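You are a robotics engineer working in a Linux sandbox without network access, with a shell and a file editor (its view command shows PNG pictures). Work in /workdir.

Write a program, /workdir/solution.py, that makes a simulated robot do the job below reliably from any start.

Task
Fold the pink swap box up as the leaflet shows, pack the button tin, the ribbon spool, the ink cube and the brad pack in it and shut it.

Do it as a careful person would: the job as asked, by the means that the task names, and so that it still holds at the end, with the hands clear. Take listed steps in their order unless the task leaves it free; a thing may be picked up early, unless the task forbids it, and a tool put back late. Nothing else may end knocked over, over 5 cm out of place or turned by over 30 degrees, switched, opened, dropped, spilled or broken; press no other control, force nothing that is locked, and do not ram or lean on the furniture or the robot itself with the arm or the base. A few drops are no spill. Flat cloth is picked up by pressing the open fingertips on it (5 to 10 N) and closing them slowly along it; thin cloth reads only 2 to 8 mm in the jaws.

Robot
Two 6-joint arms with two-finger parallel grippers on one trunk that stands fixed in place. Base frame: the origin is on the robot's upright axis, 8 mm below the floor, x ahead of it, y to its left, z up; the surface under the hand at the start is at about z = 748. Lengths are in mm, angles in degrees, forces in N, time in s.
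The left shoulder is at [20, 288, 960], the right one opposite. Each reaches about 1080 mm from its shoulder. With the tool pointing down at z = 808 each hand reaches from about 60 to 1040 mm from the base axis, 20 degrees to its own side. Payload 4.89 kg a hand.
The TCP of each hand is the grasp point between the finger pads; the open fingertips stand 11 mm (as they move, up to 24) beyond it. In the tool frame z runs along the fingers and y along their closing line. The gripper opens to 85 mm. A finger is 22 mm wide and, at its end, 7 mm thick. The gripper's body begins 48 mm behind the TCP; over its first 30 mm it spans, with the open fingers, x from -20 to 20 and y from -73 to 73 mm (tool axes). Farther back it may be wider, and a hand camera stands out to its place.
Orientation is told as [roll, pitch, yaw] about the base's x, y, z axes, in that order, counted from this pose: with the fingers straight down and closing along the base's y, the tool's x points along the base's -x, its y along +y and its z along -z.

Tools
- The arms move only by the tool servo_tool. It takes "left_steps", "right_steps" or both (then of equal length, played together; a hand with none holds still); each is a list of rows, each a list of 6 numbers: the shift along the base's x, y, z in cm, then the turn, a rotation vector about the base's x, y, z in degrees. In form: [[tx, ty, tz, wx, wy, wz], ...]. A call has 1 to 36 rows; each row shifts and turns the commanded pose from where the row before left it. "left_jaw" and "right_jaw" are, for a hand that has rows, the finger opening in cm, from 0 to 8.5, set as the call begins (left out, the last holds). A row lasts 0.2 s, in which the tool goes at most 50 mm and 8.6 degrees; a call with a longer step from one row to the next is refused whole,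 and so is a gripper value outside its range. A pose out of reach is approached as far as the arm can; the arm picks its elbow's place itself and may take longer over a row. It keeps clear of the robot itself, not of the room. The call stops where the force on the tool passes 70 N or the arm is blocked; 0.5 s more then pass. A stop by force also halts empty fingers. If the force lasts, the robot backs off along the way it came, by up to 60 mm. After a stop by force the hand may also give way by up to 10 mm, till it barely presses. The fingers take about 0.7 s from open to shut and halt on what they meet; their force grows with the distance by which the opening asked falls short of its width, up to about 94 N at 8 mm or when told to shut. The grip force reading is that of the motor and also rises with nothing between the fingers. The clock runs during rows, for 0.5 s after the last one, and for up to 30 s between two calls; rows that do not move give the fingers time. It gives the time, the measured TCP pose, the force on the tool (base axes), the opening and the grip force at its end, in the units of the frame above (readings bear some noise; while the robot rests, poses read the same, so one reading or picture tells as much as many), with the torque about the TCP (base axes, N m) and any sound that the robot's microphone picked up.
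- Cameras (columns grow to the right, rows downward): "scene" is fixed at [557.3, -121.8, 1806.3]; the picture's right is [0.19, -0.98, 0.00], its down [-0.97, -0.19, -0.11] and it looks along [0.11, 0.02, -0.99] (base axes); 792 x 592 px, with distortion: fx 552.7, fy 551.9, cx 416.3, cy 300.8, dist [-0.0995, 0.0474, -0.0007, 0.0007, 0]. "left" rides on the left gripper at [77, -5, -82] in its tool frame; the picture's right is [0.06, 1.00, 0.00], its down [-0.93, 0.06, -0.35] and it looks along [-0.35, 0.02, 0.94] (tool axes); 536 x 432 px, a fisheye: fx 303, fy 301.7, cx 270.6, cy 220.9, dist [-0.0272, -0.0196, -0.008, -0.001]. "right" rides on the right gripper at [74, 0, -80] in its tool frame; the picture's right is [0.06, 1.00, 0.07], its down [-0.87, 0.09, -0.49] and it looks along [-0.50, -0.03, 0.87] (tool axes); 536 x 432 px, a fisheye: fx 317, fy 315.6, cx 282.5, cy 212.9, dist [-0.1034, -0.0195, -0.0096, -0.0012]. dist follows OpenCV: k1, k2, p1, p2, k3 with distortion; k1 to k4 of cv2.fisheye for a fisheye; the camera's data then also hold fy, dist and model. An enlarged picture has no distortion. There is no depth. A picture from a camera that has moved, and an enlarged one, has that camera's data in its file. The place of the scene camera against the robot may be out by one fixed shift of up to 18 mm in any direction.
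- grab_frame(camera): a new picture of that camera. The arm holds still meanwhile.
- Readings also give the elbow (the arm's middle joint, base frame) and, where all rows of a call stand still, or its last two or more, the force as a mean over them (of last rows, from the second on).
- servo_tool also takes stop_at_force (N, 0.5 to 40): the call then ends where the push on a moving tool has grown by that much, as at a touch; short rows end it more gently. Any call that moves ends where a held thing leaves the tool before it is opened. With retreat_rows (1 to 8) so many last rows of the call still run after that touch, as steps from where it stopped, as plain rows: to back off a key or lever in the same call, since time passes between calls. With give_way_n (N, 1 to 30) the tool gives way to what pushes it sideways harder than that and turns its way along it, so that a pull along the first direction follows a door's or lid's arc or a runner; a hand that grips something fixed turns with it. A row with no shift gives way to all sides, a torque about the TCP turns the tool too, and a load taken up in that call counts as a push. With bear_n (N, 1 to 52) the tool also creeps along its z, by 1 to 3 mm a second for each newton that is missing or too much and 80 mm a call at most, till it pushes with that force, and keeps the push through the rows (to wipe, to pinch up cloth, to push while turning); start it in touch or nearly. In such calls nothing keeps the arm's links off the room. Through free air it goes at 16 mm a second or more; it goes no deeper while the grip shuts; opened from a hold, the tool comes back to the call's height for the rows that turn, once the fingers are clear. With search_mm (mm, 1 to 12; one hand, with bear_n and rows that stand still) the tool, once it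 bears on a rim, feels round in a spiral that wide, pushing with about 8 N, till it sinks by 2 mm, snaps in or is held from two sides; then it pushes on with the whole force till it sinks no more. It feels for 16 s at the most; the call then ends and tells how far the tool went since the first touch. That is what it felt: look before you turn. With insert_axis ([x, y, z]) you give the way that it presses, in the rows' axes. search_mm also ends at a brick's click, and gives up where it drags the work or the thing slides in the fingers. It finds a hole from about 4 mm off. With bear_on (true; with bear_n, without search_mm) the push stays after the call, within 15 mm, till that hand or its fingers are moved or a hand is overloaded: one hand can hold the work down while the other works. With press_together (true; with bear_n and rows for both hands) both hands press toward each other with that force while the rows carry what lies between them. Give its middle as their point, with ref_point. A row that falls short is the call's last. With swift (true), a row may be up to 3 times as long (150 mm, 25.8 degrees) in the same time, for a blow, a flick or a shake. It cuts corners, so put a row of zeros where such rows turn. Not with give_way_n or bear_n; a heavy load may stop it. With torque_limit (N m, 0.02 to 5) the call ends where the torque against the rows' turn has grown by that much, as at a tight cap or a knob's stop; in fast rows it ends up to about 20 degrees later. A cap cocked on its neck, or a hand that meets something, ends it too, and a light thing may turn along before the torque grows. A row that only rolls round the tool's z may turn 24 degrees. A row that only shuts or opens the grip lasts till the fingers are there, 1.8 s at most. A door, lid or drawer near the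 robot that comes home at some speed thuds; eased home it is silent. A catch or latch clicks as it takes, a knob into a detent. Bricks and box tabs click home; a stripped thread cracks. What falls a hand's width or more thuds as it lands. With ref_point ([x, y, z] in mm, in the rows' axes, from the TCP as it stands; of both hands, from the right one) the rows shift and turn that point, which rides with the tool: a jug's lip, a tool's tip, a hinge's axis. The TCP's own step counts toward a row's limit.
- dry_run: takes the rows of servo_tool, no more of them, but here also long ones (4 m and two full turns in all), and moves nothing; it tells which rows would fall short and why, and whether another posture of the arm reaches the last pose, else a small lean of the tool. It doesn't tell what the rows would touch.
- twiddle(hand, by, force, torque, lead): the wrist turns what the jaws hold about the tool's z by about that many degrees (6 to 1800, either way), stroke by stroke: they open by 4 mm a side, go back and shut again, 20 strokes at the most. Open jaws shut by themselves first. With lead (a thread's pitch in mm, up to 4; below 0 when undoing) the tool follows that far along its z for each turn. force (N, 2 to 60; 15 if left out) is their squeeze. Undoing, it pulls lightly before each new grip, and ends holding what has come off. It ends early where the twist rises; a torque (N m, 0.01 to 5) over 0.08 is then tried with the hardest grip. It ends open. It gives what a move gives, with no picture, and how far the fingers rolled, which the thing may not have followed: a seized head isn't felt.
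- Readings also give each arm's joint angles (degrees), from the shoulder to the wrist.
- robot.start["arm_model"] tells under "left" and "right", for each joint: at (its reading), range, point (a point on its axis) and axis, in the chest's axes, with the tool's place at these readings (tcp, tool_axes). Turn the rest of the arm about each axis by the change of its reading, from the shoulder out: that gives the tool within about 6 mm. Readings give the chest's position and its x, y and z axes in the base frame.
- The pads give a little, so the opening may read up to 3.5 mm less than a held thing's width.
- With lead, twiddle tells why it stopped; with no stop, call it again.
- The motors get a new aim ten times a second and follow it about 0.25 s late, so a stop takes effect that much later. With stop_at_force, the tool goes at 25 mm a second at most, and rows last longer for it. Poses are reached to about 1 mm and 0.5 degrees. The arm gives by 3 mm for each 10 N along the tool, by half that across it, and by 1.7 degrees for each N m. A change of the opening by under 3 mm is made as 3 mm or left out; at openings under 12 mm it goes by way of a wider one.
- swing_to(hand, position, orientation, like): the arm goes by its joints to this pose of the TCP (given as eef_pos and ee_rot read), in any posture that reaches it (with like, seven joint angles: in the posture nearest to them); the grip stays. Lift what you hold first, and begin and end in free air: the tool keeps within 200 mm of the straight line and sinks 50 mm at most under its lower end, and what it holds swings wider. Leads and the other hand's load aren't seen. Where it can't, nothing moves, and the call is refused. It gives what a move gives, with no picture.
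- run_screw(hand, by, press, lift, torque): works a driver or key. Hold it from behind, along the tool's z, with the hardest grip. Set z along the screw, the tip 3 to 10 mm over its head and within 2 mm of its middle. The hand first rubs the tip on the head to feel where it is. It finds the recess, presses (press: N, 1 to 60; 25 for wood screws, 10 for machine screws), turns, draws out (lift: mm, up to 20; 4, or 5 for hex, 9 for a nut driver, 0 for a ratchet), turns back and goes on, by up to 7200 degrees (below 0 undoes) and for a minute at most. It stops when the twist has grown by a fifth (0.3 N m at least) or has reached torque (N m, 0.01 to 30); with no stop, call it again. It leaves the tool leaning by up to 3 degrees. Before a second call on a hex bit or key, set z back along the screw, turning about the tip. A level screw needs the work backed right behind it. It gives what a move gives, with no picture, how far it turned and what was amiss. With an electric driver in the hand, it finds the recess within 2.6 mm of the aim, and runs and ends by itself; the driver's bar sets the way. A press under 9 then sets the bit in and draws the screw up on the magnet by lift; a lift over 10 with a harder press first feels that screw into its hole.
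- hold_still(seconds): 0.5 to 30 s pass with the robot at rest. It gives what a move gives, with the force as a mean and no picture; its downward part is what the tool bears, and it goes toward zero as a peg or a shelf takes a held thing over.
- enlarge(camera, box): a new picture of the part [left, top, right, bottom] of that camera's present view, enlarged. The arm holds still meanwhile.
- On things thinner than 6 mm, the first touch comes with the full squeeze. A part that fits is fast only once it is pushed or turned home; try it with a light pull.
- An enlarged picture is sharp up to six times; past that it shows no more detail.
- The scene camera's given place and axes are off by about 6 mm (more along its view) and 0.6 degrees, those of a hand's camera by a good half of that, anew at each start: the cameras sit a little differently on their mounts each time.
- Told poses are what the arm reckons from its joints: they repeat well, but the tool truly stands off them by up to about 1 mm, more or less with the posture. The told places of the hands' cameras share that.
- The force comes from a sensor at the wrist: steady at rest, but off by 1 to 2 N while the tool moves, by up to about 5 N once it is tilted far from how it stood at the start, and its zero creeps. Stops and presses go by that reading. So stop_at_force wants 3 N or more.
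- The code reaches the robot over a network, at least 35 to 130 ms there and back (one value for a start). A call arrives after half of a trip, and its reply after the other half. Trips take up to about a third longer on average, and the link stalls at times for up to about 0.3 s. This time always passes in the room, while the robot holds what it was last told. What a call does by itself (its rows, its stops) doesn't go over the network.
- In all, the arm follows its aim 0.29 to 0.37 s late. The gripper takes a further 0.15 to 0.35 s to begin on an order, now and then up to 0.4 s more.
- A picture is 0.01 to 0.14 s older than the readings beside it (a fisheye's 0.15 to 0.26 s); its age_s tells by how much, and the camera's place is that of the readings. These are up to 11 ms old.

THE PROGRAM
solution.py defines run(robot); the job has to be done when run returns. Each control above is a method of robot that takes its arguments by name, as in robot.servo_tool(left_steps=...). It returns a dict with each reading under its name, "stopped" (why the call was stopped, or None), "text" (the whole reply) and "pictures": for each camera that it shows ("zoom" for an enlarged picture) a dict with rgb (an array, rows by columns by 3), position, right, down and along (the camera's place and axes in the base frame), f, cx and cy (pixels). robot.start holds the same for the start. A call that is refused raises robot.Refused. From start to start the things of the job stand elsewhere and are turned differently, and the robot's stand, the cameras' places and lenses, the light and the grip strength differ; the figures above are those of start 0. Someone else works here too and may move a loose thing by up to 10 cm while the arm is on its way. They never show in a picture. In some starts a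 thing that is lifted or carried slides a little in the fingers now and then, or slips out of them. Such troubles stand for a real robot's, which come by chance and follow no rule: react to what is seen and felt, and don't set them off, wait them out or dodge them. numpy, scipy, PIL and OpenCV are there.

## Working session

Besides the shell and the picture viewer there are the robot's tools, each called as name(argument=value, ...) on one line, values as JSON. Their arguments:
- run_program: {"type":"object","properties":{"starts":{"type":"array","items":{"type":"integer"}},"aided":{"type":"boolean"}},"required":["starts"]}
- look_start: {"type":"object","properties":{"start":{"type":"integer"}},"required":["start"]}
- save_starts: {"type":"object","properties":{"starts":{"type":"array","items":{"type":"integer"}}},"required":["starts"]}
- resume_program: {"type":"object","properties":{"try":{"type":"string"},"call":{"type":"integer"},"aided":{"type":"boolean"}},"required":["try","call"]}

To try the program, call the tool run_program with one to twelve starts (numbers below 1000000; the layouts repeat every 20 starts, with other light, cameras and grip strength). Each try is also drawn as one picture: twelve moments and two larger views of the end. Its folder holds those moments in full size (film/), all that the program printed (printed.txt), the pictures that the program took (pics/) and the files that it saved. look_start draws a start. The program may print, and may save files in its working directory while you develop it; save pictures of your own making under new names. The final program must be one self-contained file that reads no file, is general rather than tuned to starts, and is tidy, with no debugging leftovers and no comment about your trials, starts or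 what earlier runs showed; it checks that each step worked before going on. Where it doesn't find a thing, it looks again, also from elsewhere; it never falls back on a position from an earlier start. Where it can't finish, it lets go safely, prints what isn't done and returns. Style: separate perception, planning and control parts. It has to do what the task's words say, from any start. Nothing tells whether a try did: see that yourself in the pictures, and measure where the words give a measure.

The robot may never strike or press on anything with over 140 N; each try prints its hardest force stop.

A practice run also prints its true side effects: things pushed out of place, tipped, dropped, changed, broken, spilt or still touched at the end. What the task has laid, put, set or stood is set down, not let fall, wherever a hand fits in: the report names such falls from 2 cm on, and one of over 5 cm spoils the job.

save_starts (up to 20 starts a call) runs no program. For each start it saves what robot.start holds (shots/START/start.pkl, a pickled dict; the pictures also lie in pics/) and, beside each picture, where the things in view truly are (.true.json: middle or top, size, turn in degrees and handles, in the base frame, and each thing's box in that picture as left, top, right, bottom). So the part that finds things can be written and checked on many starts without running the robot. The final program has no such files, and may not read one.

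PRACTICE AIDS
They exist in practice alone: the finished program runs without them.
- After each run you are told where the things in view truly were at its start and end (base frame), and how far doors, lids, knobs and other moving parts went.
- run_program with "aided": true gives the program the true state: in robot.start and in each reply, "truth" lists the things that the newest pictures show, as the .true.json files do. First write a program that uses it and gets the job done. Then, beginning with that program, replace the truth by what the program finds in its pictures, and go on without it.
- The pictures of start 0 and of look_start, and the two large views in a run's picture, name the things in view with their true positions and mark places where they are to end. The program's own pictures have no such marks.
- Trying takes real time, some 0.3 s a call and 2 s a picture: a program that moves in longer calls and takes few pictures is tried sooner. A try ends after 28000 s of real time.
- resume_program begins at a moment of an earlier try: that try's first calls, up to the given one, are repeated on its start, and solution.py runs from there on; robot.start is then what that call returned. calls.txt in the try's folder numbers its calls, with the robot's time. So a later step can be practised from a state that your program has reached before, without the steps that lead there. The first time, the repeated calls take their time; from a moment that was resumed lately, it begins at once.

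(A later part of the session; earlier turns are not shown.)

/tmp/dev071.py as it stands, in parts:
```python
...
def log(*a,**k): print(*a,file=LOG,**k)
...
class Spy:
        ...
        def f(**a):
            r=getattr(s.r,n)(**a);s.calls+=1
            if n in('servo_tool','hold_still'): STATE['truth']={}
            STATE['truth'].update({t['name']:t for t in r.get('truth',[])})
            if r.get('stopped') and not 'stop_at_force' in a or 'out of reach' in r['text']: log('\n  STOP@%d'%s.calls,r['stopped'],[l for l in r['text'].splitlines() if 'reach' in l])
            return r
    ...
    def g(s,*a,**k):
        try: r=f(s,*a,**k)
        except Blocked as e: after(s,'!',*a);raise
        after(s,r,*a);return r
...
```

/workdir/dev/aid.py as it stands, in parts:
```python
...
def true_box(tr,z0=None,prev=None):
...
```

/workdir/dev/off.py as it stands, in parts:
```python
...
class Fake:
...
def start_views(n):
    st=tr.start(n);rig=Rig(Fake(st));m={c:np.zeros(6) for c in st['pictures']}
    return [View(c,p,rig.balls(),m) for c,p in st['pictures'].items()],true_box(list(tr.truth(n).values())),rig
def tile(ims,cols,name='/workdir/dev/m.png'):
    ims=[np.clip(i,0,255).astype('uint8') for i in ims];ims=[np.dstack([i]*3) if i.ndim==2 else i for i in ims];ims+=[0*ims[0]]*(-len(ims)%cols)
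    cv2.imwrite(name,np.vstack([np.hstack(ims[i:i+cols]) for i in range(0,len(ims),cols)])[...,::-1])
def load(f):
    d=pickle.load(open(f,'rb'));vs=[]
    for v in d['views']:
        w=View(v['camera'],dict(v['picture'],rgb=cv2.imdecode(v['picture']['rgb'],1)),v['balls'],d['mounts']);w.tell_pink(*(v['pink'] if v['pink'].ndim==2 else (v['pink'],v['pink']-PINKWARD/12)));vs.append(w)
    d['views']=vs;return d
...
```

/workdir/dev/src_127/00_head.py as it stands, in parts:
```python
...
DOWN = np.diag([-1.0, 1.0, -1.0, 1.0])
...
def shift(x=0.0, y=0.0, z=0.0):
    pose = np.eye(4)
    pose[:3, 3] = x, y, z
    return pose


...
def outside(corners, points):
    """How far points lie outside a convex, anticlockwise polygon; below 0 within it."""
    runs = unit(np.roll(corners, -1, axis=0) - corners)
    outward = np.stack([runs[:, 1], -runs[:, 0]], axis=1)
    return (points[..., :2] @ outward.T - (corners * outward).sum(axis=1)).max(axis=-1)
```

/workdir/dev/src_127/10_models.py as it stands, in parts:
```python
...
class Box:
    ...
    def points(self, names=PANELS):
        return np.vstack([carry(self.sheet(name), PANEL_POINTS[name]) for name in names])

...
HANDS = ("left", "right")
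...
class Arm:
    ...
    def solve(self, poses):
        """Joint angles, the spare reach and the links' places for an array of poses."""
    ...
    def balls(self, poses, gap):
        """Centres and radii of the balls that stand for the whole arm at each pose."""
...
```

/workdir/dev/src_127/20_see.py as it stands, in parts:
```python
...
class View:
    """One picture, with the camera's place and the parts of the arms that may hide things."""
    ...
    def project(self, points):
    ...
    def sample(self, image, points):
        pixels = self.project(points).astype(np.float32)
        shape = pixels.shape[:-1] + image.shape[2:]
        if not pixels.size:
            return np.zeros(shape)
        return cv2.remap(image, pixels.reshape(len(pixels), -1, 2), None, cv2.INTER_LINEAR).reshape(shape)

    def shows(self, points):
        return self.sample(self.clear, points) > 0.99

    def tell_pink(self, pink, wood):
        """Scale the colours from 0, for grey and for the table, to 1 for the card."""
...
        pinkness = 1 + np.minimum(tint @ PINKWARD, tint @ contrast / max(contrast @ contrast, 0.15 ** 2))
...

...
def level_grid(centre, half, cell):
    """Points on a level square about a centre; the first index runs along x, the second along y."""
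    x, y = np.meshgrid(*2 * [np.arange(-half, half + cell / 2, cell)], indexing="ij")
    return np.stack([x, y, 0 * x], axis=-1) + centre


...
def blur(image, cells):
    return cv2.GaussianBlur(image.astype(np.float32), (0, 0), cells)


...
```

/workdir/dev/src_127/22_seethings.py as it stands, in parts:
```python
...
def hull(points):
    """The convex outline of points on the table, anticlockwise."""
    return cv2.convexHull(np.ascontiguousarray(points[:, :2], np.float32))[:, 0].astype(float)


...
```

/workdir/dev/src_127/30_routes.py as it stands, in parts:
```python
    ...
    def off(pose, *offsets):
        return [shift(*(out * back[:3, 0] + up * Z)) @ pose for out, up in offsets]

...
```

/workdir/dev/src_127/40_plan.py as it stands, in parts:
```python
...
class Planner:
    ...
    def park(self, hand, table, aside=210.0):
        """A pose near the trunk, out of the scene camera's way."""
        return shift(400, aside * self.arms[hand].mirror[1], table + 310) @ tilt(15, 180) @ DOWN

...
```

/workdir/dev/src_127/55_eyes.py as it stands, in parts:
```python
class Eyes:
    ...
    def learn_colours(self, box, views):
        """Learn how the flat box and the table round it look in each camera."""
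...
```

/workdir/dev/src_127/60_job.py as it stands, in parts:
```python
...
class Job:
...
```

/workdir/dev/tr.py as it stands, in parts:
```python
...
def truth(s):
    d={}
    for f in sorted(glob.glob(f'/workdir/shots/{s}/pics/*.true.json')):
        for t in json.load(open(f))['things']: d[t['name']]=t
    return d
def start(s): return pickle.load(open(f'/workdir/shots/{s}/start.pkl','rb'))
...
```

resume_program(try="128_start489", call=250)

```text
start 489: the program ran to its end; ended at 466 s after 3 calls; force stops 0; side effects: swap lid is still touched; swap flap is still touched; picture: runs/130_start489/film.png
truly, at the start (base frame, mm): pink swap box middle [544.0, 93.0, 747.0], turned -70.0 degrees; button tin middle [441.0, -205.0, 761.0], turned 14.0 degrees; pink swap box inside top [545.0, 94.0, 748.0], turned -70.0 degrees; ribbon spool middle [474.0, -332.0, 761.0], turned 78.0 degrees; ink cube middle [434.0, -261.0, 761.0], turned -11.0 degrees; brad pack middle [524.0, -224.0, 760.0], turned -120.0 degrees; pink swap box right side middle [583.0, -17.0, 747.0], turned to 0.0 degrees (shut 90.0, open 0.0); pink swap box back wall middle [644.0, 129.0, 747.0], turned to -0.0 degrees (shut 90.0, open 0.0); pink swap box front wall middle [443.0, 57.0, 747.0], turned to -0.0 degrees (shut 90.0, open 0.0); pink swap box right back ear middle [683.0, 19.0, 747.0], turned to 0.0 degrees (shut 90.0, open 0.0); pink swap box right front ear middle [482.0, -53.0, 747.0], turned to -0.0 degrees (shut 90.0, open 0.0); pink swap box wall top middle [417.0, 47.0, 747.0], turned to -0.0 degrees (shut 90.0, open 0.0); pink swap box left side middle [505.0, 203.0, 747.0], turned to 0.0 degrees (shut 90.0, open 0.0); pink swap box inner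 wall middle [390.0, 38.0, 747.0], turned to -0.0 degrees (shut 90.0, open 0.0); pink swap box left back ear middle [605.0, 238.0, 747.0], turned to 0.0 degrees (shut 90.0, open 0.0); supplies board middle [471.0, -258.0, 748.0], turned -120.0 degrees
truly, at the end (base frame, mm): pink swap box middle [507.0, 39.0, 748.0], turned 125.0 degrees; button tin middle [441.0, -205.0, 761.0], turned 14.0 degrees; pink swap box inside top [505.0, 38.0, 749.0], turned 125.0 degrees; ribbon spool middle [474.0, -332.0, 761.0], turned 78.0 degrees; ink cube middle [434.0, -261.0, 761.0], turned -11.0 degrees; brad pack middle [524.0, -224.0, 760.0], turned -120.0 degrees; pink swap box lid flap middle [412.0, -23.0, 960.0], turned to 0.2 degrees (shut 90.0, open 0.0); pink swap box lid middle [412.0, -24.0, 863.0], turned to 39.1 degrees (shut 90.0, open 0.0); pink swap box right lid wing middle [352.0, 63.0, 865.0], turned to 0.1 degrees (shut 90.0, open 0.0); pink swap box left lid wing middle [473.0, -112.0, 868.0], turned to 0.3 degrees (shut 90.0, open 0.0); pink swap box back wall middle [426.0, -16.0, 767.0], turned to 50.8 degrees (shut 90.0, open 0.0); pink swap box right back ear middle [405.0, 46.0, 772.0], turned to 87.9 degrees (shut 90.0, open 0.0); pink swap box left back ear middle [477.0, -57.0, 773.0], turned to 88.2 degrees (shut 90.0, open 0.0); pink swap box right side middle [454.0, 114.0, 772.0], turned to 90.9 degrees (shut 90.0, open 0.0); pink swap box left side middle [558.0, -35.0, 774.0], turned to 91.3 degrees (shut 90.0, open 0.0); supplies board middle [471.0, -258.0, 748.0], turned -120.0 degrees
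truly, parts that move: pink swap box right side turns from 90 (shut) to 0 (open) degrees: 0 at the start, 0 to 159 on the way, 90.9 at the end; pink swap box back wall turns from 90 (shut) to 0 (open) degrees: -0 at the start, -0.1 to 85.7 on the way, 50.8 at the end; pink swap box front wall turns from 90 (shut) to 0 (open) degrees: -0 at the start, -0 to 90.5 on the way, 89.4 at the end; pink swap box right back ear turns from 90 (shut) to 0 (open) degrees: 0 at the start, -72.4 to 150.7 on the way, 87.9 at the end; pink swap box right front ear turns from 90 (shut) to 0 (open) degrees: -0 at the start, -72.4 to 148.4 on the way, 89.6 at the end; pink swap box wall top turns from 90 (shut) to 0 (open) degrees: -0 at the start, -0 to 98.5 on the way, 92.5 at the end; pink swap box left side turns from 90 (shut) to 0 (open) degrees: 0 at the start, 0 to 159.4 on the way, 91.3 at the end; pink swap box inner wall turns from 90 (shut) to 0 (open) degrees: -0 at the start, -0 to 113.5 on the way, 86.6 at the end
t: 465.4
left_eef_pos: [411.6, -23.2, 942.4]
left_ee_rot: [-0.1, -0.5, 124.7]
left_ft_force: [-0.1, -0.2, 1.4]
left_ft_torque: [0.19, 0.11, 0.02]
left_opening: 2.9
left_grasp_force: 78.4
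left_joint angles: [38.0, 14.5, 0.0, 103.8, 117.9, 90.2, 162.6]
left_elbow: [139.9, 349.0, 1371.0]
right_eef_pos: [466.4, -247.2, 978.0]
right_ee_rot: [49.1, -14.8, 47.9]
right_ft_force: [0.2, 0.3, -0.4]
right_ft_torque: [0.0, -0.02, 0.04]
right_opening: 0.0
right_grasp_force: 48.6
right_joint angles: [-12.9, 10.2, 0.0, 107.1, 74.9, 59.0, -79.9]
right_elbow: [135.0, -430.1, 1378.0]
right joints allow a turn about the tool's z of: [250.0, -90.0]
the right forearm leant on something, up to 81 N
chest position: [0.0, 0.0, 959.9]
chest axes: [[1.0, 0.0, 0.0], [0.0, 1.0, 0.0], [0.0, 0.0, 1.0]]
hardest press of base, trunk or arm so far: 51 N
stops so far: 1
stopped in row 6 (right hand): the arm was blocked; the commanded pose is now the measured one
```

```bash
cd /workdir && cp dev/solution_127.py solution.py && ls runs | tail -1; ls runs/130_start489/pics; grep -n "^class Arm" -A135 solution.py
```

```text
130_start489
293_scene.json
293_scene.png
294_left.json
294_left.png
295_right.json
295_right.png
264:class Arm:
265-    """Kinematics of one six-joint arm in its elbow-up posture; the right mirrors the left."""
266-
267-    UPPER, FORE, OFFSET, WRIST, TOOL, TRUNK = 425.0, 392.0, 133.7, 100.0, 242.0, 190.0
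268-
269-    def __init__(self, hand, start):
270-        model = start["arm_model"][hand]
271-        self.shoulder = np.add(start["chest position"], model["point"][0])
272-        self.limits = np.delete(np.array(model["range"]), 2, axis=0)
273-        self.mirror = np.array([1.0, 1.0 if hand == "left" else -1.0, 1.0])
274-        self.snags = []
275-
276-    def solve(self, poses):
277-        """Joint angles, the spare reach and the links' places for an array of poses."""
278-        poses = np.asarray(poses)
279-        along, camera = poses[..., :3, 2] * self.mirror, poses[..., :3, 0] * self.mirror
280-        wrist = (poses[..., :3, 3] - self.shoulder) * self.mirror - self.TOOL * along
281-        radius = np.maximum(np.hypot(wrist[..., 0], wrist[..., 1]), self.OFFSET)
282-        swing = -atan2(wrist[..., 1], wrist[..., 0]) - np.degrees(np.arcsin(self.OFFSET / radius))
283-        ahead = np.stack([cos(swing), -sin(swing), 0 * swing], axis=-1)
284-        across = np.cross(Z, ahead)
285-        link = unit(np.cross(along, across))
286-        knee = wrist - self.WRIST * link
287-        out, up = (knee * ahead).sum(-1), knee[..., 2]
288-        span = np.hypot(out, up)
289-        bend = (span ** 2 - self.UPPER ** 2 - self.FORE ** 2) / (2 * self.UPPER * self.FORE)
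290-        bend = np.degrees(np.arccos(np.clip(bend, -1, 1)))
291-        rise = atan2(out, up) - atan2(self.FORE * sin(bend), self.UPPER + self.FORE * cos(bend))
292-        nod = rise + bend + atan2(link[..., 2], (link * ahead).sum(-1))
293-        wag = np.degrees(np.arccos(np.clip(-(along * across).sum(-1), -1, 1)))
294-        roll = atan2((np.cross(link, camera) * along).sum(-1), -(link * camera).sum(-1))
295-        spare = np.minimum(self.UPPER + self.FORE - span, radius - self.TRUNK)
296-        elbow = self.UPPER * (sin(rise)[..., None] * ahead + cos(rise)[..., None] * Z)
297-        joints = np.stack([swing, rise, bend, nod, wag, roll], axis=-1)
298-        return joints, spare, (elbow, knee, link, across)
299-
300-    def orientation(self, joints):
301-        swing, rise, bend, nod, wag, roll = joints
302-        pose = (turn(Z, -swing) @ turn(Y, rise + bend - nod) @ turn(X, wag - 90) @ turn(Z, roll)
303-                @ DOWN)
304-        flip = np.diag([*self.mirror, 1.0])
305-        return flip @ pose @ flip
306-
307-    def shun(self, pose):
308-        """Remember a posture in which the arm fell short, so that plans near it count as tight."""
309-        self.snags.append(self.solve(pose)[0])
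310-
311-    def ease(self, poses):
312-        """The least margin (mm or degrees) to the arm's limits along a path; below 0 it fails."""
313-        joints, spare, _ = self.solve(poses)
314-        margin = np.minimum(joints - self.limits[:, 0], self.limits[:, 1] - joints).min(axis=-1) - 4
315-        margin = np.minimum(margin, 72 - np.abs(joints[..., 4] - 90))
316-        for snag in self.snags:
317-            margin = np.minimum(margin, np.maximum(np.abs(joints - snag)[..., :5].max(axis=-1) - 12, 1))
318-        margin = np.minimum(margin, spare - 8).min(axis=-1)
319-        leap = np.abs(np.diff(joints, axis=-2, prepend=joints[..., :1, :])).max(axis=(-1, -2))
320-        return np.where(leap > 150, np.minimum(margin, -50.0), margin)
321-
322-    def balls(self, poses, gap):
323-        """Centres and radii of the balls that stand for the whole arm at each pose."""
324-        poses = np.asarray(poses)
325-        elbow, knee, link, across = self.solve(poses)[2]
326-        end = knee + self.OFFSET * across
327-        links = [(knee + d * link, 42) for d in (50, 0, -25)]
328-        links += [(knee + d * across, 42) for d in (60, 110, 155)]
329-        links += [(end + (elbow - end) * k / 7 - 7 * across, 44 + 3 * k) for k in range(1, 8)]
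330-        links += [(elbow * k / 4 - 138 * across, 70) for k in range(5)] + [(0 * elbow, 70)]
331-        centres = np.stack([centre for centre, _ in links], axis=-2) * self.mirror + self.shoulder
332-        own = gripper_balls(gap)
333-        hand = np.einsum("...ij,kj->...ki", poses[..., :3, :3], own[:, :3]) + poses[..., None, :3, 3]
334-        return (np.concatenate([hand, centres], axis=-2),
335-                np.concatenate([own[:, 3], [radius for _, radius in links]]))
336-
337-    def glide(self, start, end, count):
338-        """A straight way on which the tool turns the way round that the joints allow."""
339-        first, last = self.solve([start, end])[0]
340-        return [shift(*(start + k * (end - start))[:3, 3]) @ self.orientation(first + k * (last - first))
341-                for k in np.arange(1, count + 1) / count]
342-
343-
344-# ======================================================================================
345-# Perception: pictures
346-# ======================================================================================
347-
348-PINKWARD = np.array([3.0, 1.7], np.float32)
349-
350-
351-class View:
352-    """One picture, with the camera's place and the parts of the arms that may hide things."""
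353-
354-    def __init__(self, camera, picture, balls, mounts):
355-        self.camera, self.picture, self.balls, self.mounts = camera, picture, balls, mounts
356-        self.rgb = cv2.GaussianBlur(picture["rgb"].astype(np.float32), (0, 0), 0.7)
357-        self.told = np.eye(4)
358-        self.told[:3] = np.column_stack([picture[key] for key in ("right", "down", "along", "position")])
359-        self.clear = self.unmasked()
360-        self.chroma = chroma(self.rgb)
361-        self.pink = self.wood = self.pinkness = None
362-
363-    @property
364-    def pose(self):
365-        """The told pose, put right by what has been found out about this camera's mount."""
366-        error = self.mounts[self.camera].reshape(2, 3)
367-        move, spin = error @ self.told[:3, :3] if self.camera == "scene" else error
368-        return self.told @ shift(*move) @ turn(spin)
369-
370-    def project(self, points):
371-        x, y, z = np.moveaxis(carry(inverse(self.pose), points), -1, 0)
372-        lens, spread = self.picture, np.maximum(np.hypot(x, y), 1e-9)
373-        k = np.zeros(5) if lens.get("dist") is None else lens["dist"]
374-        angle = np.arctan2(spread, z)
375-        if lens.get("model") == "fisheye":
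376-            scale = np.where(angle < 1.1, angle * np.polyval([*k[3::-1], 1], angle ** 2), 9) / spread
377-            u, v = x * scale, y * scale
378-        else:
379-            x, y = (np.tan(np.minimum(angle, 1.2)) / spread * part for part in (x, y))
380-            square = x * x + y * y
381-            scale = np.polyval([k[4], k[1], k[0], 1], np.minimum(square, 1.3))
382-            u = x * scale + 2 * k[2] * x * y + k[3] * (square + 2 * x * x)
383-            v = y * scale + 2 * k[3] * x * y + k[2] * (square + 2 * y * y)
384-        return np.stack([lens["f"] * u + lens["cx"], (lens.get("fy") or lens["f"]) * v + lens["cy"]], axis=-1)
385-
386-    def unmasked(self):
387-        """1 where the picture shows the room, 0 where it shows the robot or the lens's dark rim."""
388-        clear = np.ones(self.rgb.shape[:2], np.float32)
389-        if self.picture.get("model") == "fisheye":
390-            rim = self.project(carry(self.pose, circle(sin(54)) + cos(54) * Z))
391-            clear = cv2.fillPoly(0 * clear, [rim.astype(np.int32)], 1.0)
392-        eye = self.pose[:3, 3]
393-        for centre, radius in zip(*self.balls):
394-            sight = unit(centre - eye)
395-            if np.linalg.norm(centre - eye) > 2 * radius and sight @ self.pose[:3, 2] > 0.3:
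396-                side = unit(np.cross(sight, self.pose[:3, 0]))
397-                rim = self.project(centre + circle(radius + 3) @ [side, np.cross(sight, side), sight])
398-                cv2.fillPoly(clear, [np.clip(rim, -5000, 5000).astype(np.int32)], 0.0)
399-        return clear
```

View /workdir/runs/130_start489/film.png

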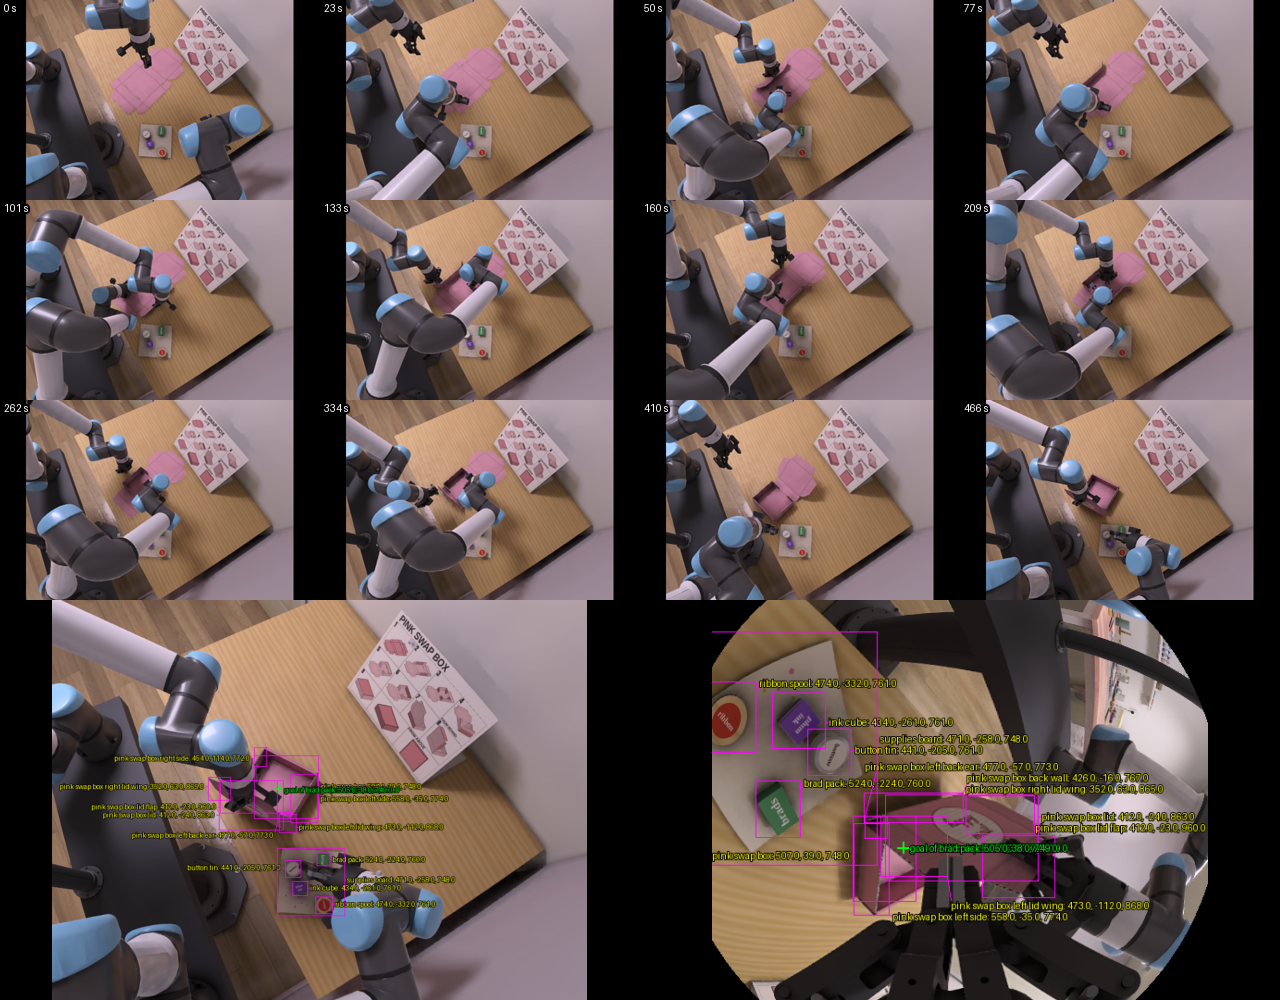

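View /workdir/runs/130_start489/pics/293_scene.png

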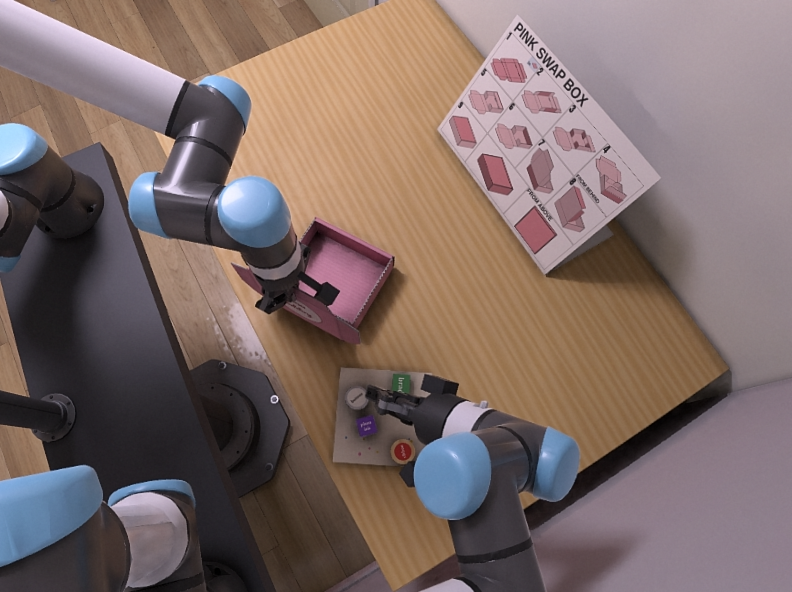

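```bash
cd /workdir && cat dev/wrap.py; grep -n "def find_table" -A32 solution.py; cat dev/tr.py; grep -l "leant" runs/*/printed.txt | head -40
```

```text
LOG=open('log.txt','w',buffering=1);_run=run;STATE={'truth':{},'n':0}
def log(*a,**k): print(*a,file=LOG,**k)
def dump(kind,views,**k):
    STATE['n']+=1
    vs=[dict(camera=v.camera,picture=dict(v.picture,rgb=cv2.imencode('.png',v.picture['rgb'])[1]),balls=v.balls,pink=STATE['job'].bench.eyes.colours[v.camera].copy()) for v in views]
    pickle.dump(dict(views=vs,mounts={c:m.copy() for c,m in views[0].mounts.items()},truth=dict(STATE['truth']),**k),open('%03d_%s.pkl'%(STATE['n'],kind),'wb'))
class Spy:
    def __init__(s,r): s.r=r;s.start=r.start;s.Refused=r.Refused;s.calls=0
    def __getattr__(s,n):
        def f(**a):
            r=getattr(s.r,n)(**a);s.calls+=1
            if n in('servo_tool','hold_still'): STATE['truth']={}
            STATE['truth'].update({t['name']:t for t in r.get('truth',[])})
            if r.get('stopped') and not 'stop_at_force' in a or 'out of reach' in r['text']: log('\n  STOP@%d'%s.calls,r['stopped'],[l for l in r['text'].splitlines() if 'reach' in l])
            return r
        return f
def fshow(b,t=None):
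    old=STATE.get('folds',{});STATE['folds']=dict(b.folds);err={n:v-t.seen[n] for n,v in b.folds.items() if t and n in t.seen and abs(v-t.seen[n])>3.5}
    return ' '.join('%s=%.0f'%(SHORT[n],v)+('(%+.0f)'%err[n] if n in err else '') for n,v in b.folds.items() if abs(v-old.get(n,0))>1.5 or n in err)
def tbox(b): return true_box(list(STATE['truth'].values()),None,b) if STATE['truth'] else None
_track=track_box
def track_box(box,views,scans=(),settled=()):
    dump('look',views,place=box.place,folds=box.folds,scans=scans,settled=settled);f=_track(box,views,scans,settled);t=tbox(box)
    log('\n  L%d'%STATE['n'],f and ('moved %s'%(f.place-box.place).round()[[0,1,3]] if abs(f.place-box.place).max()>4 else '')+(' err %s'%wrap(f.place-t.place) if t and abs(wrap(f.place-t.place)).max()>2 else ''),f and '%.2f'%agreement(f,views),f and fshow(f,t))
    if FIX and t and (not f or max([abs(f.folds[n]-v) for n,v in t.seen.items() if n not in FRONT[1:]]+[0])>4):
        log('  FIX');f=(f or t).folded(t.seen)
    return f
_find=find_item
def find_item(view,name,centre,half):
    dump('item',[view],name=name,centre=centre,half=half);i=_find(view,name,centre,half);t=STATE['truth'].get(name)
    log(' I%d'%STATE['n'],name[:3],i and (np.r_[(i.place-t['centre'])[:2],(i.yaw-t['yaw']+45)%90-45][:3-SUPPLIES[name].round] if t else i.place[:2]),end='');return i
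def spy(cls,name,after):
    f=getattr(cls,name)
    def g(s,*a,**k):
        try: r=f(s,*a,**k)
        except Blocked as e: after(s,'!',*a);raise
        try: after(s,r,*a)
        except Exception as e: log('LOGERR',e)
        return r
    setattr(cls,name,g)
spy(Rig,'feel',lambda s,r,h,way,un,p:log(' feel %.1fmm %.1fN'%(r@way if not isinstance(r,str) else 0,(un-s.force(h))@way),end=''))
spy(Rig,'tow',lambda s,r,h,w,f:log(' tow %.1fmm %.0fN grip %.0fN'%((s.aims[h]-w[-1])[2,3],s.force(h)[2],s.now[h+'_grasp_force']),end=''))
spy(Rig,'press',lambda s,r,h,p,d:log(' press %s %.0fN'%(h[0],s.force(h)[2]),end=''))
spy(Rig,'lower',lambda s,r,h,p,f:log(' lower',r,'%.1fmm'%(s.pose(h)-p)[2,3],end=''))
spy(Rig,'holding',lambda s,r,h,f=8:(r or f>1) and log(' g%.1f/%.0fN'%(s.gap(h),s.now[h+'_grasp_force']),end=''))
spy(Rig,'brace',lambda s,r,h,f:log(' brace',(s.force(h)-f).round().astype(int),end=''))
_agr=agreement
def agreement(*a): STATE['agr']=_agr(*a);return STATE['agr']
spy(Bench,'glance',lambda s,r,h:log(' gl',r if isinstance(r,str) else '%.1f'%np.linalg.norm((r@s.box.pose-s.box.pose)[:2,3]),'%.2f'%STATE['agr'],end=''))
spy(Planner,'roomier',lambda s,r,*a:len(a)>1 and r.any() and log(' room',r[:2],end=''))
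spy(Planner,'spin',lambda s,r,n,b,h,p:log(' spin',h[0],SHORT[n],'%.0f'%r[0],r[2],r[1][:2] if r[1].any() else '',end=''))
def _follow(s,r,h,route,*n):
    t=tbox(STATE['job'].box);log(' %s:%s'%(h[0],'+'.join(n)),(STATE['job'].box.pose[:3,:3].T@s.force(h)).round().astype(int),show(t,'fw wt iw' if 'rock' in route else 'bw l f lbe rbe').split(']')[1] if t and n and 'put' not in route else '',s.heard[STATE.get('h',0):].replace('heard',''),end='');STATE['h']=len(s.heard)
spy(Rig,'follow',_follow)
_f2=Rig.follow
def _split(s,h,route,*n):
    for part in ([n[:2],n[2:3],n[3:]] if 'swing' in n else [n]): _f2(s,h,route,*part)
Rig.follow=_split
def _wait(s,r,t):
    b=STATE['job'].box;t=tbox(b);log(' dwell',*['%.0fN'%np.linalg.norm(s.force(h)) for h in HANDS],*['%s=%.0f'%(SHORT[n],v) for n,v in (t.seen if t else {}).items() if abs(v-b.folds[n])>3],end='')
spy(Rig,'wait',_wait)
_attempt=Job.attempt
def attempt(s,step):
    STATE['job']=s
    def st(k):
        nm=getattr(step,'func',step).__name__;log('\n#',nm,*getattr(step,'args',()),k or '','t=%.0f c%d'%(s.rig.now['t'],s.rig.robot.calls),s.rig.heard[STATE.get('h',0):],end='');STATE['h']=len(s.rig.heard)
        if not k:
            e=s.bench.eyes;pickle.dump(dict(place=s.box.place,folds=s.box.folds,settled=s.bench.settled,sides=s.sides,leaflet=s.bench.leaflet,items=[tuple(i) for i in s.bench.items.values()],mounts=e.mounts,pinks=e.colours,first={c:dict(v.picture,rgb=v.picture['rgb'].shape) for c,v in e.first.items()},poses=e.first_poses,outlines=s.planner.outlines,ground=s.planner.ground,step=STATE.setdefault('step',0)),open('state_%d.pkl'%s.rig.robot.calls,'wb'));STATE['step']+=1
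        if nm==UNTIL: raise Trouble('enough')
        try: return step(k)
        except Blocked as e: log(' BLOCKED',e);raise
    return _attempt(s,st)
Job.attempt=attempt
def run(robot):
    t=time.time()
    try: _run(Spy(robot))
    except Exception:
        import traceback;print(traceback.format_exc()[-900:])
    log('\nreal',time.time()-t)

spy(Planner,'relief',lambda s,r,b,p,sc:log(' RELIEF %.0f'%sc,r[:2],end=''))
spy(Job,'take_places',lambda s,r,p:log(' stage',r if isinstance(r,str) else '%.0f'%r.score,end=''))
spy(Job,'sweep_wing',lambda s,r,h,w,ro:log(' SPRING',r if isinstance(r,str) else '%.1f'%r,end=''))
_bw=Job.bend_wing
def bend_wing(job,h,wing,route):
    mv=Rig.move;H=inverse(job.box.hinge(wing));o=OTHER[h];f0=job.rig.force(h)
    def move(s,*a,**k):
        try: mv(s,*a,**k)
        finally:
            if STATE.get('fine'): s.robot.grab_frame(camera=h);s.robot.grab_frame(camera='scene')
            t=tbox(job.box);tw=STATE['truth'].get('pink swap box '+wing.replace('wing','lid wing'))
            if STATE.get('fine'): log('\n tip',carry(H@s.pose(h),(0,0,fingertip(0)))[[0,2]].round(),'piv',tw and carry(H,tw['pivot']).round(),'F',(H[:3,:3]@(s.force(h)-f0)).round(1),'T%.2f g%.1f/%.0f'%(s.now[o+'_ft_torque'][2],s.gap(o),s.now[o+'_grasp_force']),t and show(t,'lw rw bw'),end='')
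            else: log(' g%.1f/%.0fN'%(s.gap(o),np.linalg.norm(s.force(h)-f0)),end='')
    Rig.move=move
    try: return _bw(job,h,wing,route)
    finally: Rig.move=mv
Job.bend_wing=bend_wing
855:def find_table(view, box, outlines):
856-    """The outline of the table between the things on it; the flat box may overhang its edge."""
857-    grid = level_grid(box.place[:3], 600, 4.0)
858-    depth = -outside(hull(np.vstack([*outlines, box.points()[:, :2]])), grid)
859-    sure = depth > 48
860-    slope = np.gradient(np.log(blur(view.sample(view.rgb, grid), 2.0) + 6), axis=(0, 1))
861-    plain = (np.hypot(*slope).max(axis=-1) < 0.02) & (view.sample(view.pinkness, grid) < 0.6)
862-    parts = ndimage.label(ndimage.binary_opening(plain & view.shows(grid), iterations=3))[0]
863-    top = np.isin(parts, np.flatnonzero(np.bincount(parts[sure])[1:] > 60) + 1)
864-    return hull(grid[(depth > 0) & (outside(hull(grid[top | sure]), grid) < 8)])
865-
866-
867-# ======================================================================================
868-# Planning: the fingers' routes
869-# ======================================================================================
870-# A route maps names to legs in the order in which they run. Creases spring back by about
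871-# two fifths, so each one is bent well past square and held there for some seconds.
872-
873-Leg = namedtuple("Leg", "poses gap stride swing dwell push limit", defaults=(45.0, 8.0, 0.0, 0.0, 0.0))
874-ACROSS = turn(Z, 90)
875-UPRIGHT = {"back wall": 90.0, "lid": 0.0}
876-LID_AT_REST = {"back wall": 25.0, "lid": 14.0}
877-TUCK = 60.0, 76.0
878-AJAR, TUCKED, SHUT = 150.0, 172.0, 178.0
879-SLOTS = dict(zip(SUPPLIES, itertools.product((-1, 1), (-25.0, 39.0))))
880-
881-
882-def touch(frame, point, facing=np.eye(4), spot=(0.0, 0.0, 0.0), gap=0.0):
883-    """The tool pose that puts a spot of the fingers on a point of the frame.
884-
885-    The spot is counted from the middle of the fingertips, with y along the closing line and z
886-    toward the wrist; facing turns these axes against the frame's.
887-    """
import json,glob,pickle,numpy as np
def truth(s):
    d={}
    for f in sorted(glob.glob(f'/workdir/shots/{s}/pics/*.true.json')):
        for t in json.load(open(f))['things']: d[t['name']]=t
    return d
def start(s): return pickle.load(open(f'/workdir/shots/{s}/start.pkl','rb'))
ALL=list(range(23))+[33,38,57,111,1013,2018,5006]
ITEMS=['button tin','ribbon spool','ink cube','brad pack']
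if __name__=='__main__':
  for s in sorted(ALL,key=lambda s:s%20):
    d=truth(s);b=d.get('pink swap box');c=np.array(b['centre'][:2]);st=start(s)
    it=np.array([d[n]['centre'][:2] for n in ITEMS if n in d]);bd=d.get('supplies board',{'centre':[0,0],'yaw':0})
    print(s,c.astype(int),int(b['yaw']),'z',int(b['foot_top_z'][0]),'dL,dR',int(np.hypot(*(c-[60,420]))),int(np.hypot(*(c-[60,-420]))),'items L',int(np.hypot(*(it-[60,420]).T).max()),'R',int(np.hypot(*(it-[60,-420]).T).min()),int(np.hypot(*(it-[60,-420]).T).max()),'board',[int(v) for v in bd['centre'][:2]],int(bd['yaw']),'cam',np.array(st['pictures']['scene']['position']).astype(int))
runs/129_start489/printed.txt
runs/130_start489/printed.txt
```

```bash
cd /workdir && cat > dev/t_wall.py <<'E'
exec(open('/workdir/dev/off.py').read())
job=Job(Fake(tr.start(9)));arm=job.rig.arms['right']
pose=shift(466.4,-247.2,978.0);pose[:3,:3]=Rotation.from_euler('xyz',[49.1,-14.8,47.9],degrees=True).as_matrix();pose=pose@DOWN
print(arm.solve(pose)[0].round(1))
c,r=arm.balls(pose,0.0)
for a,b in zip(c[-19:],r[-19:]): print(a.round(),b,round(a[1]-b))
for n in range(20):
    d=pickle.load(open('/tmp/sw%d.pkl'%n,'rb'));g=d['ground']
    lo=min((c[...,1]-r).min() for _,h,sw,c,r,_,_ in d['sw'][2:]);hi=max((c[...,1]+r).max() for _,h,sw,c,r,_,_ in d['sw'][2:])
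    print(n,'table y %.0f..%.0f x %.0f..%.0f arms y %.0f..%.0f'%(g[:,1].min(),g[:,1].max(),g[:,0].min(),g[:,0].max(),lo,hi))
E
python3 dev/t_wall.py
```

```text
[-12.8  10.2 107.1  74.9  59.  -79.8]
[ 539. -392. 1165.] 42.0 -434
[ 503. -383. 1199.] 42.0 -425
[ 485. -379. 1215.] 42.0 -421
[ 490. -442. 1199.] 42.0 -484
[ 479. -491. 1199.] 42.0 -533
[ 469. -535. 1199.] 42.0 -577
[ 426. -496. 1224.] 47.0 -543
[ 378. -485. 1250.] 50.0 -535
[ 329. -474. 1276.] 53.0 -527
[ 281. -463. 1301.] 56.0 -519
[ 232. -452. 1327.] 59.0 -511
[ 184. -441. 1353.] 62.0 -503
[ 135. -430. 1378.] 65.0 -495
[  91. -285.  960.] 70.0 -355
[ 109. -289. 1065.] 70.0 -359
[ 127. -294. 1169.] 70.0 -364
[ 146. -298. 1274.] 70.0 -368
[ 164. -302. 1378.] 70.0 -372
[  60. -420.  960.] 70.0 -490
0 table y -474..338 x 465..1133 arms y -578..559
1 table y -366..414 x 391..1063 arms y -556..591
2 table y -410..354 x 448..1136 arms y -552..571
3 table y -387..257 x 384..1048 arms y -547..559
4 table y -315..469 x 404..1064 arms y -520..632
5 table y -433..207 x 360..1044 arms y -567..559
6 table y -448..224 x 435..1139 arms y -583..598
7 table y -494..286 x 497..1129 arms y -623..559
8 table y -466..310 x 434..1146 arms y -578..559
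9 table y -377..279 x 342..1030 arms y -593..559
10 table y -473..171 x 400..1116 arms y -602..559
11 table y -472..152 x 328..1040 arms y -574..559
12 table y -477..159 x 458..1198 arms y -604..559
13 table y -255..277 x 337..1053 arms y -578..559
14 table y -624..96 x 297..1033 arms y -772..559
15 table y -410..350 x 463..1139 arms y -551..559
16 table y -464..244 x 348..1076 arms y -585..559
17 table y 32..916 x 513..1129 arms y -559..746
18 table y -254..642 x 542..1198 arms y -517..649
19 table y -536..104 x 449..1109 arms y -651..595
```

```bash
cd /workdir && grep -h "STOP" runs/*/log.txt | grep -i "blocked" | wc -l; grep -i "STOP.*blocked" runs/*/log.txt | cut -c1-200 | tail -20; cat > dev/t_wall2.py <<'E'
exec(open('/workdir/dev/off.py').read())
ims=[]
for n in range(20):
    views,box,rig=start_views(n);v=[v for v in views if v.camera=='scene'][0]
    c,r=rig.balls();print(n,'start arms y %.0f..%.0f'%((c[:,1]-r).min(),(c[:,1]+r).max()),'cam',v.pose[:3,3].round())
    xs=np.arange(1400,-100,-6.);ys=np.arange(1150,-1150,-6.)
    G=np.stack([*np.meshgrid(xs,ys,indexing='ij'),np.full((len(xs),len(ys)),box.place[2])],-1)
    p=v.project(G).astype('f4');im=cv2.remap(v.picture['rgb'],p[...,0],p[...,1],cv2.INTER_LINEAR)
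    im=(255*np.clip(im/np.percentile(im,99.5),0,1)**.8).astype('uint8').copy()
    for y in (-590,590): x=int((1150-y)/6);cv2.line(im,(x,0),(x,250),(255,0,0),1)
    cv2.putText(im,str(n),(4,20),0,.7,(255,255,0),2);ims.append(im)
tile(ims,5)
E
python3 dev/t_wall2.py
```

```text
1
runs/052_start25/log.txt:  STOP@238 stopped in row 3 (right hand): the arm was blocked (forearm on something outside); the commanded pose is now the measured one []
runs/052_start25/log.txt: BLOCKED stopped in row 3 (right hand): the arm was blocked (forearm on something outside); the commanded pose is now the measured one
0 start arms y -634..490 cam [ 557. -122. 1806.]
1 start arms y -532..490 cam [ 466.  -90. 1830.]
2 start arms y -613..490 cam [ 376.  -80. 1767.]
3 start arms y -531..490 cam [ 487. -190. 1761.]
4 start arms y -531..490 cam [ 496. -293. 1754.]
5 start arms y -618..490 cam [ 306. -226. 1780.]
6 start arms y -585..490 cam [ 583. -420. 1716.]
7 start arms y -678..490 cam [ 490. -164. 1777.]
8 start arms y -599..490 cam [ 570. -456. 1773.]
9 start arms y -556..490 cam [ 416. -226. 1774.]
10 start arms y -588..490 cam [ 461. -247. 1724.]
11 start arms y -627..490 cam [  52. -162. 2101.]
12 start arms y -611..490 cam [ 475. -390. 1732.]
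13 start arms y -528..490 cam [ 469.   66. 1816.]
14 start arms y -742..490 cam [ 238. -411. 1773.]
15 start arms y -605..490 cam [ 517. -282. 1804.]
16 start arms y -575..490 cam [ 147.    6. 2122.]
17 start arms y -490..669 cam [ 691.   60. 1783.]
18 start arms y -519..490 cam [ 679.  -84. 1753.]
19 start arms y -665..490 cam [ 200. -292. 2029.]
```

View /workdir/dev/m.png

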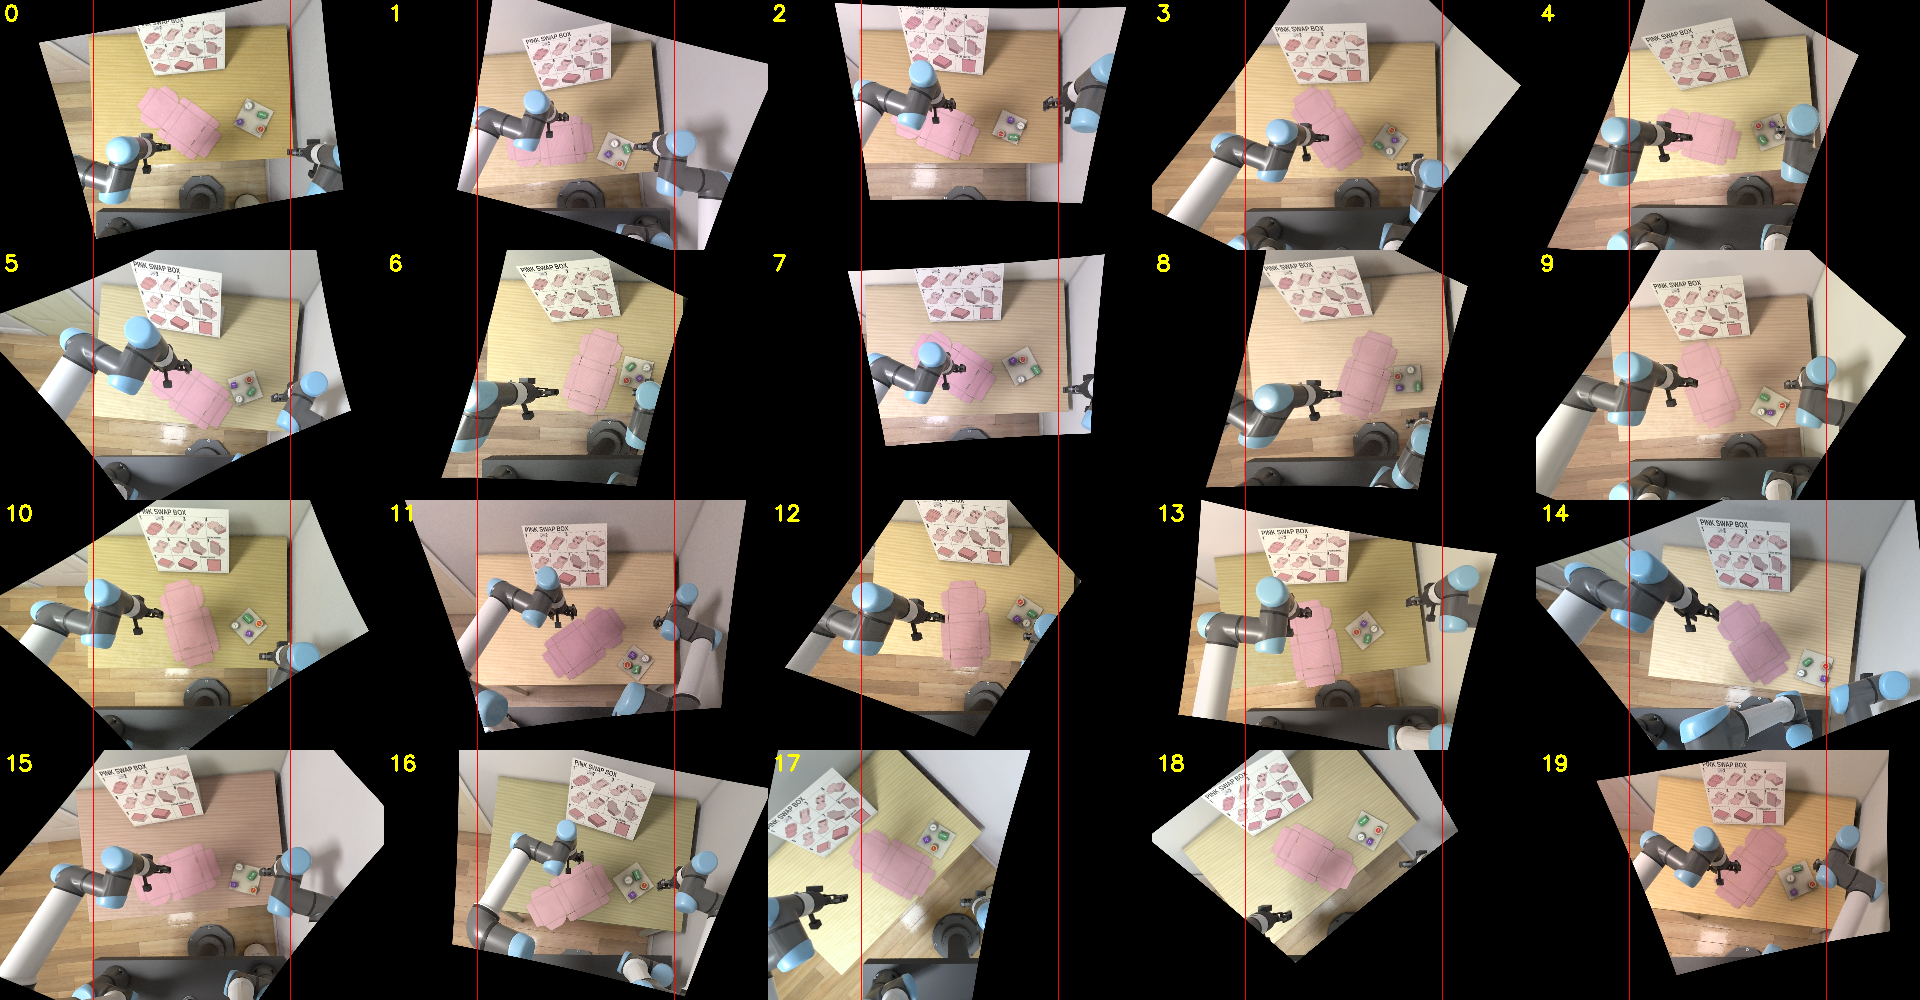

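```bash
cd /workdir && for f in level_grid hull outside blur; do grep -n "^def $f" -A9 solution.py | awk 'NR>1 && /^[0-9]+-$/ {exit} {print}'; done; sed -n 400,432p solution.py; ls runs/128_start489/pics | head -24 | tr '\n' ' '; cat runs/128_start489/pics/0*_scene.json | tail -c 700
```

```text
427:def level_grid(centre, half, cell):
428-    """Points on a level square about a centre; the first index runs along x, the second along y."""
429-    x, y = np.meshgrid(*2 * [np.arange(-half, half + cell / 2, cell)], indexing="ij")
430-    return np.stack([x, y, 0 * x], axis=-1) + centre
797:def hull(points):
798-    """The convex outline of points on the table, anticlockwise."""
799-    return cv2.convexHull(np.ascontiguousarray(points[:, :2], np.float32))[:, 0].astype(float)
110:def outside(corners, points):
111-    """How far points lie outside a convex, anticlockwise polygon; below 0 within it."""
112-    runs = unit(np.roll(corners, -1, axis=0) - corners)
113-    outward = np.stack([runs[:, 1], -runs[:, 0]], axis=1)
114-    return (points[..., :2] @ outward.T - (corners * outward).sum(axis=1)).max(axis=-1)
439:def blur(image, cells):
440-    return cv2.GaussianBlur(image.astype(np.float32), (0, 0), cells)

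    def grain(self, place):
        """How wide a pixel is at a place."""
        return np.linalg.norm(self.pose[:3, 3] - place[:3]) / self.picture["f"]

    def sample(self, image, points):
        pixels = self.project(points).astype(np.float32)
        shape = pixels.shape[:-1] + image.shape[2:]
        if not pixels.size:
            return np.zeros(shape)
        return cv2.remap(image, pixels.reshape(len(pixels), -1, 2), None, cv2.INTER_LINEAR).reshape(shape)

    def shows(self, points):
        return self.sample(self.clear, points) > 0.99

    def tell_pink(self, pink, wood):
        """Scale the colours from 0, for grey and for the table, to 1 for the card."""
        tint, contrast = self.chroma - pink, pink - wood
        pinkness = 1 + np.minimum(tint @ PINKWARD, tint @ contrast / max(contrast @ contrast, 0.15 ** 2))
        self.pink, self.wood, self.pinkness = pink, wood, np.clip(pinkness, 0, 1).astype(np.float32)

    def cast(self, points, height):
        """Where the lines of sight through the points meet a level plane."""
        eye = self.pose[:3, 3]
        return eye + (points - eye) * (height - eye[2]) / np.minimum(points[..., 2:] - eye[2], -20)


def level_grid(centre, half, cell):
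    """Points on a level square about a centre; the first index runs along x, the second along y."""
    x, y = np.meshgrid(*2 * [np.arange(-half, half + cell / 2, cell)], indexing="ij")
    return np.stack([x, y, 0 * x], axis=-1) + centre


000_left.json 000_left.png 000_right.json 000_right.png 000_scene.json 000_scene.png 002_zoom.json 002_zoom.png 003_zoom.json 003_zoom.png 004_zoom.json 004_zoom.png 011_zoom.json 011_zoom.png 012_zoom.json 012_zoom.png 013_zoom.json 013_zoom.png 015_left.json 015_left.png 018_left.json 018_left.png 020_scene.json 020_scene.png {"position": [408.3, -348.2, 1738.9], "right": [0.9008, -0.4343, 0.0], "down": [-0.4126, -0.8557, -0.3125], "along": [0.1357, 0.2815, -0.9499], "f": 514.2, "cx": 378.4, "cy": 306.8, "fy": 512.7, "dist": [-0.0903, 0.0213, 0.0018, 0.0005, 0], "model": "radial", "age_s": 0.097}{"position": [408.3, -348.2, 1738.9], "right": [0.9008, -0.4343, 0.0], "down": [-0.4126, -0.8557, -0.3125], "along": [0.1357, 0.2815, -0.9499], "f": 514.2, "cx": 378.4, "cy": 306.8, "fy": 512.7, "dist": [-0.0903, 0.0213, 0.0018, 0.0005, 0], "model": "radial", "age_s": 0.079}
```

```bash
cd /workdir && cat > dev/t_wall3.py <<'E'
exec(open('/workdir/dev/off.py').read())
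import json
def survey_view(d):
    n=int(d.split('start')[1])%20;f=sorted(glob.glob(d+'/pics/*_scene.png'))[1]
    p=json.load(open(f[:-3]+'json'));p['rgb']=cv2.imread(f)[...,::-1].copy()
    job=Job(Fake(tr.start(n)));box=true_box(list(tr.truth(n).values()))
    parts=[job.rig.arms[h].balls(job.planner.park(h,box.place[2]),85.) for h in HANDS]
    v=View('scene',p,(np.vstack([a for a,_ in parts]),np.hstack([b for _,b in parts])),job.bench.eyes.mounts)
    v.tell_pink(*job.bench.eyes.colours['scene']);job.bench.eyes.learn_colours(box,[v]);return v,box,job
if __name__=='__main__':
  ims=[]
  for d in sorted(glob.glob('runs/12[78]_start*'),key=lambda d:int(d[-3:])%20):
    view,box,job=survey_view(d)
    grid=level_grid(box.place[:3],900,4.0);sure=np.abs(outside(hull(box.points()),grid)-20)<10
    slope=np.gradient(np.log(blur(view.sample(view.rgb,grid),2.0)+6),axis=(0,1));smooth=np.hypot(*slope).max(axis=-1)
    tint=np.linalg.norm(blur(view.sample(view.chroma,grid),2.)-view.wood,axis=-1);shown=view.shows(grid)
    plain=(smooth<0.02)&(tint<0.12)
    parts=ndimage.label(ndimage.binary_opening(plain&shown,iterations=3))[0]
    top=parts==np.bincount(parts[sure])[1:].argmax()+1
    im=view.sample(view.rgb,grid);im=255*np.clip(im/np.percentile(im,99.5),0,1);im[~shown]*=.4;im[smooth>0.02]*=.5;im[top]=im[top]*.6+(0,100,0)
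    im=cv2.resize(im[::-1,::-1].astype('uint8'),(380,380));cv2.putText(im,d[-3:],(4,20),0,.7,(255,255,0),2);ims.append(im[30:330])
  tile(ims,5)
E
python3 dev/t_wall3.py
```

```text
Traceback (most recent call last):
  File "/workdir/dev/t_wall3.py", line 13, in <module>
    view,box,job=survey_view(d)
                 ~~~~~~~~~~~^^^
  File "/workdir/dev/t_wall3.py", line 9, in survey_view
    v.tell_pink(*job.bench.eyes.colours['scene']);job.bench.eyes.learn_colours(box,[v]);return v,box,job
                                                  ~~~~~~~~~~~~~~~~~~~~~~~~~~~~^^^^^^^^^
  File "/workdir/src/55_eyes.py", line 35, in learn_colours
    samples = np.vstack([view.sample(view.chroma, points)[view.shows(points)] for view in own])
ValueError: need at least one array to concatenate
```

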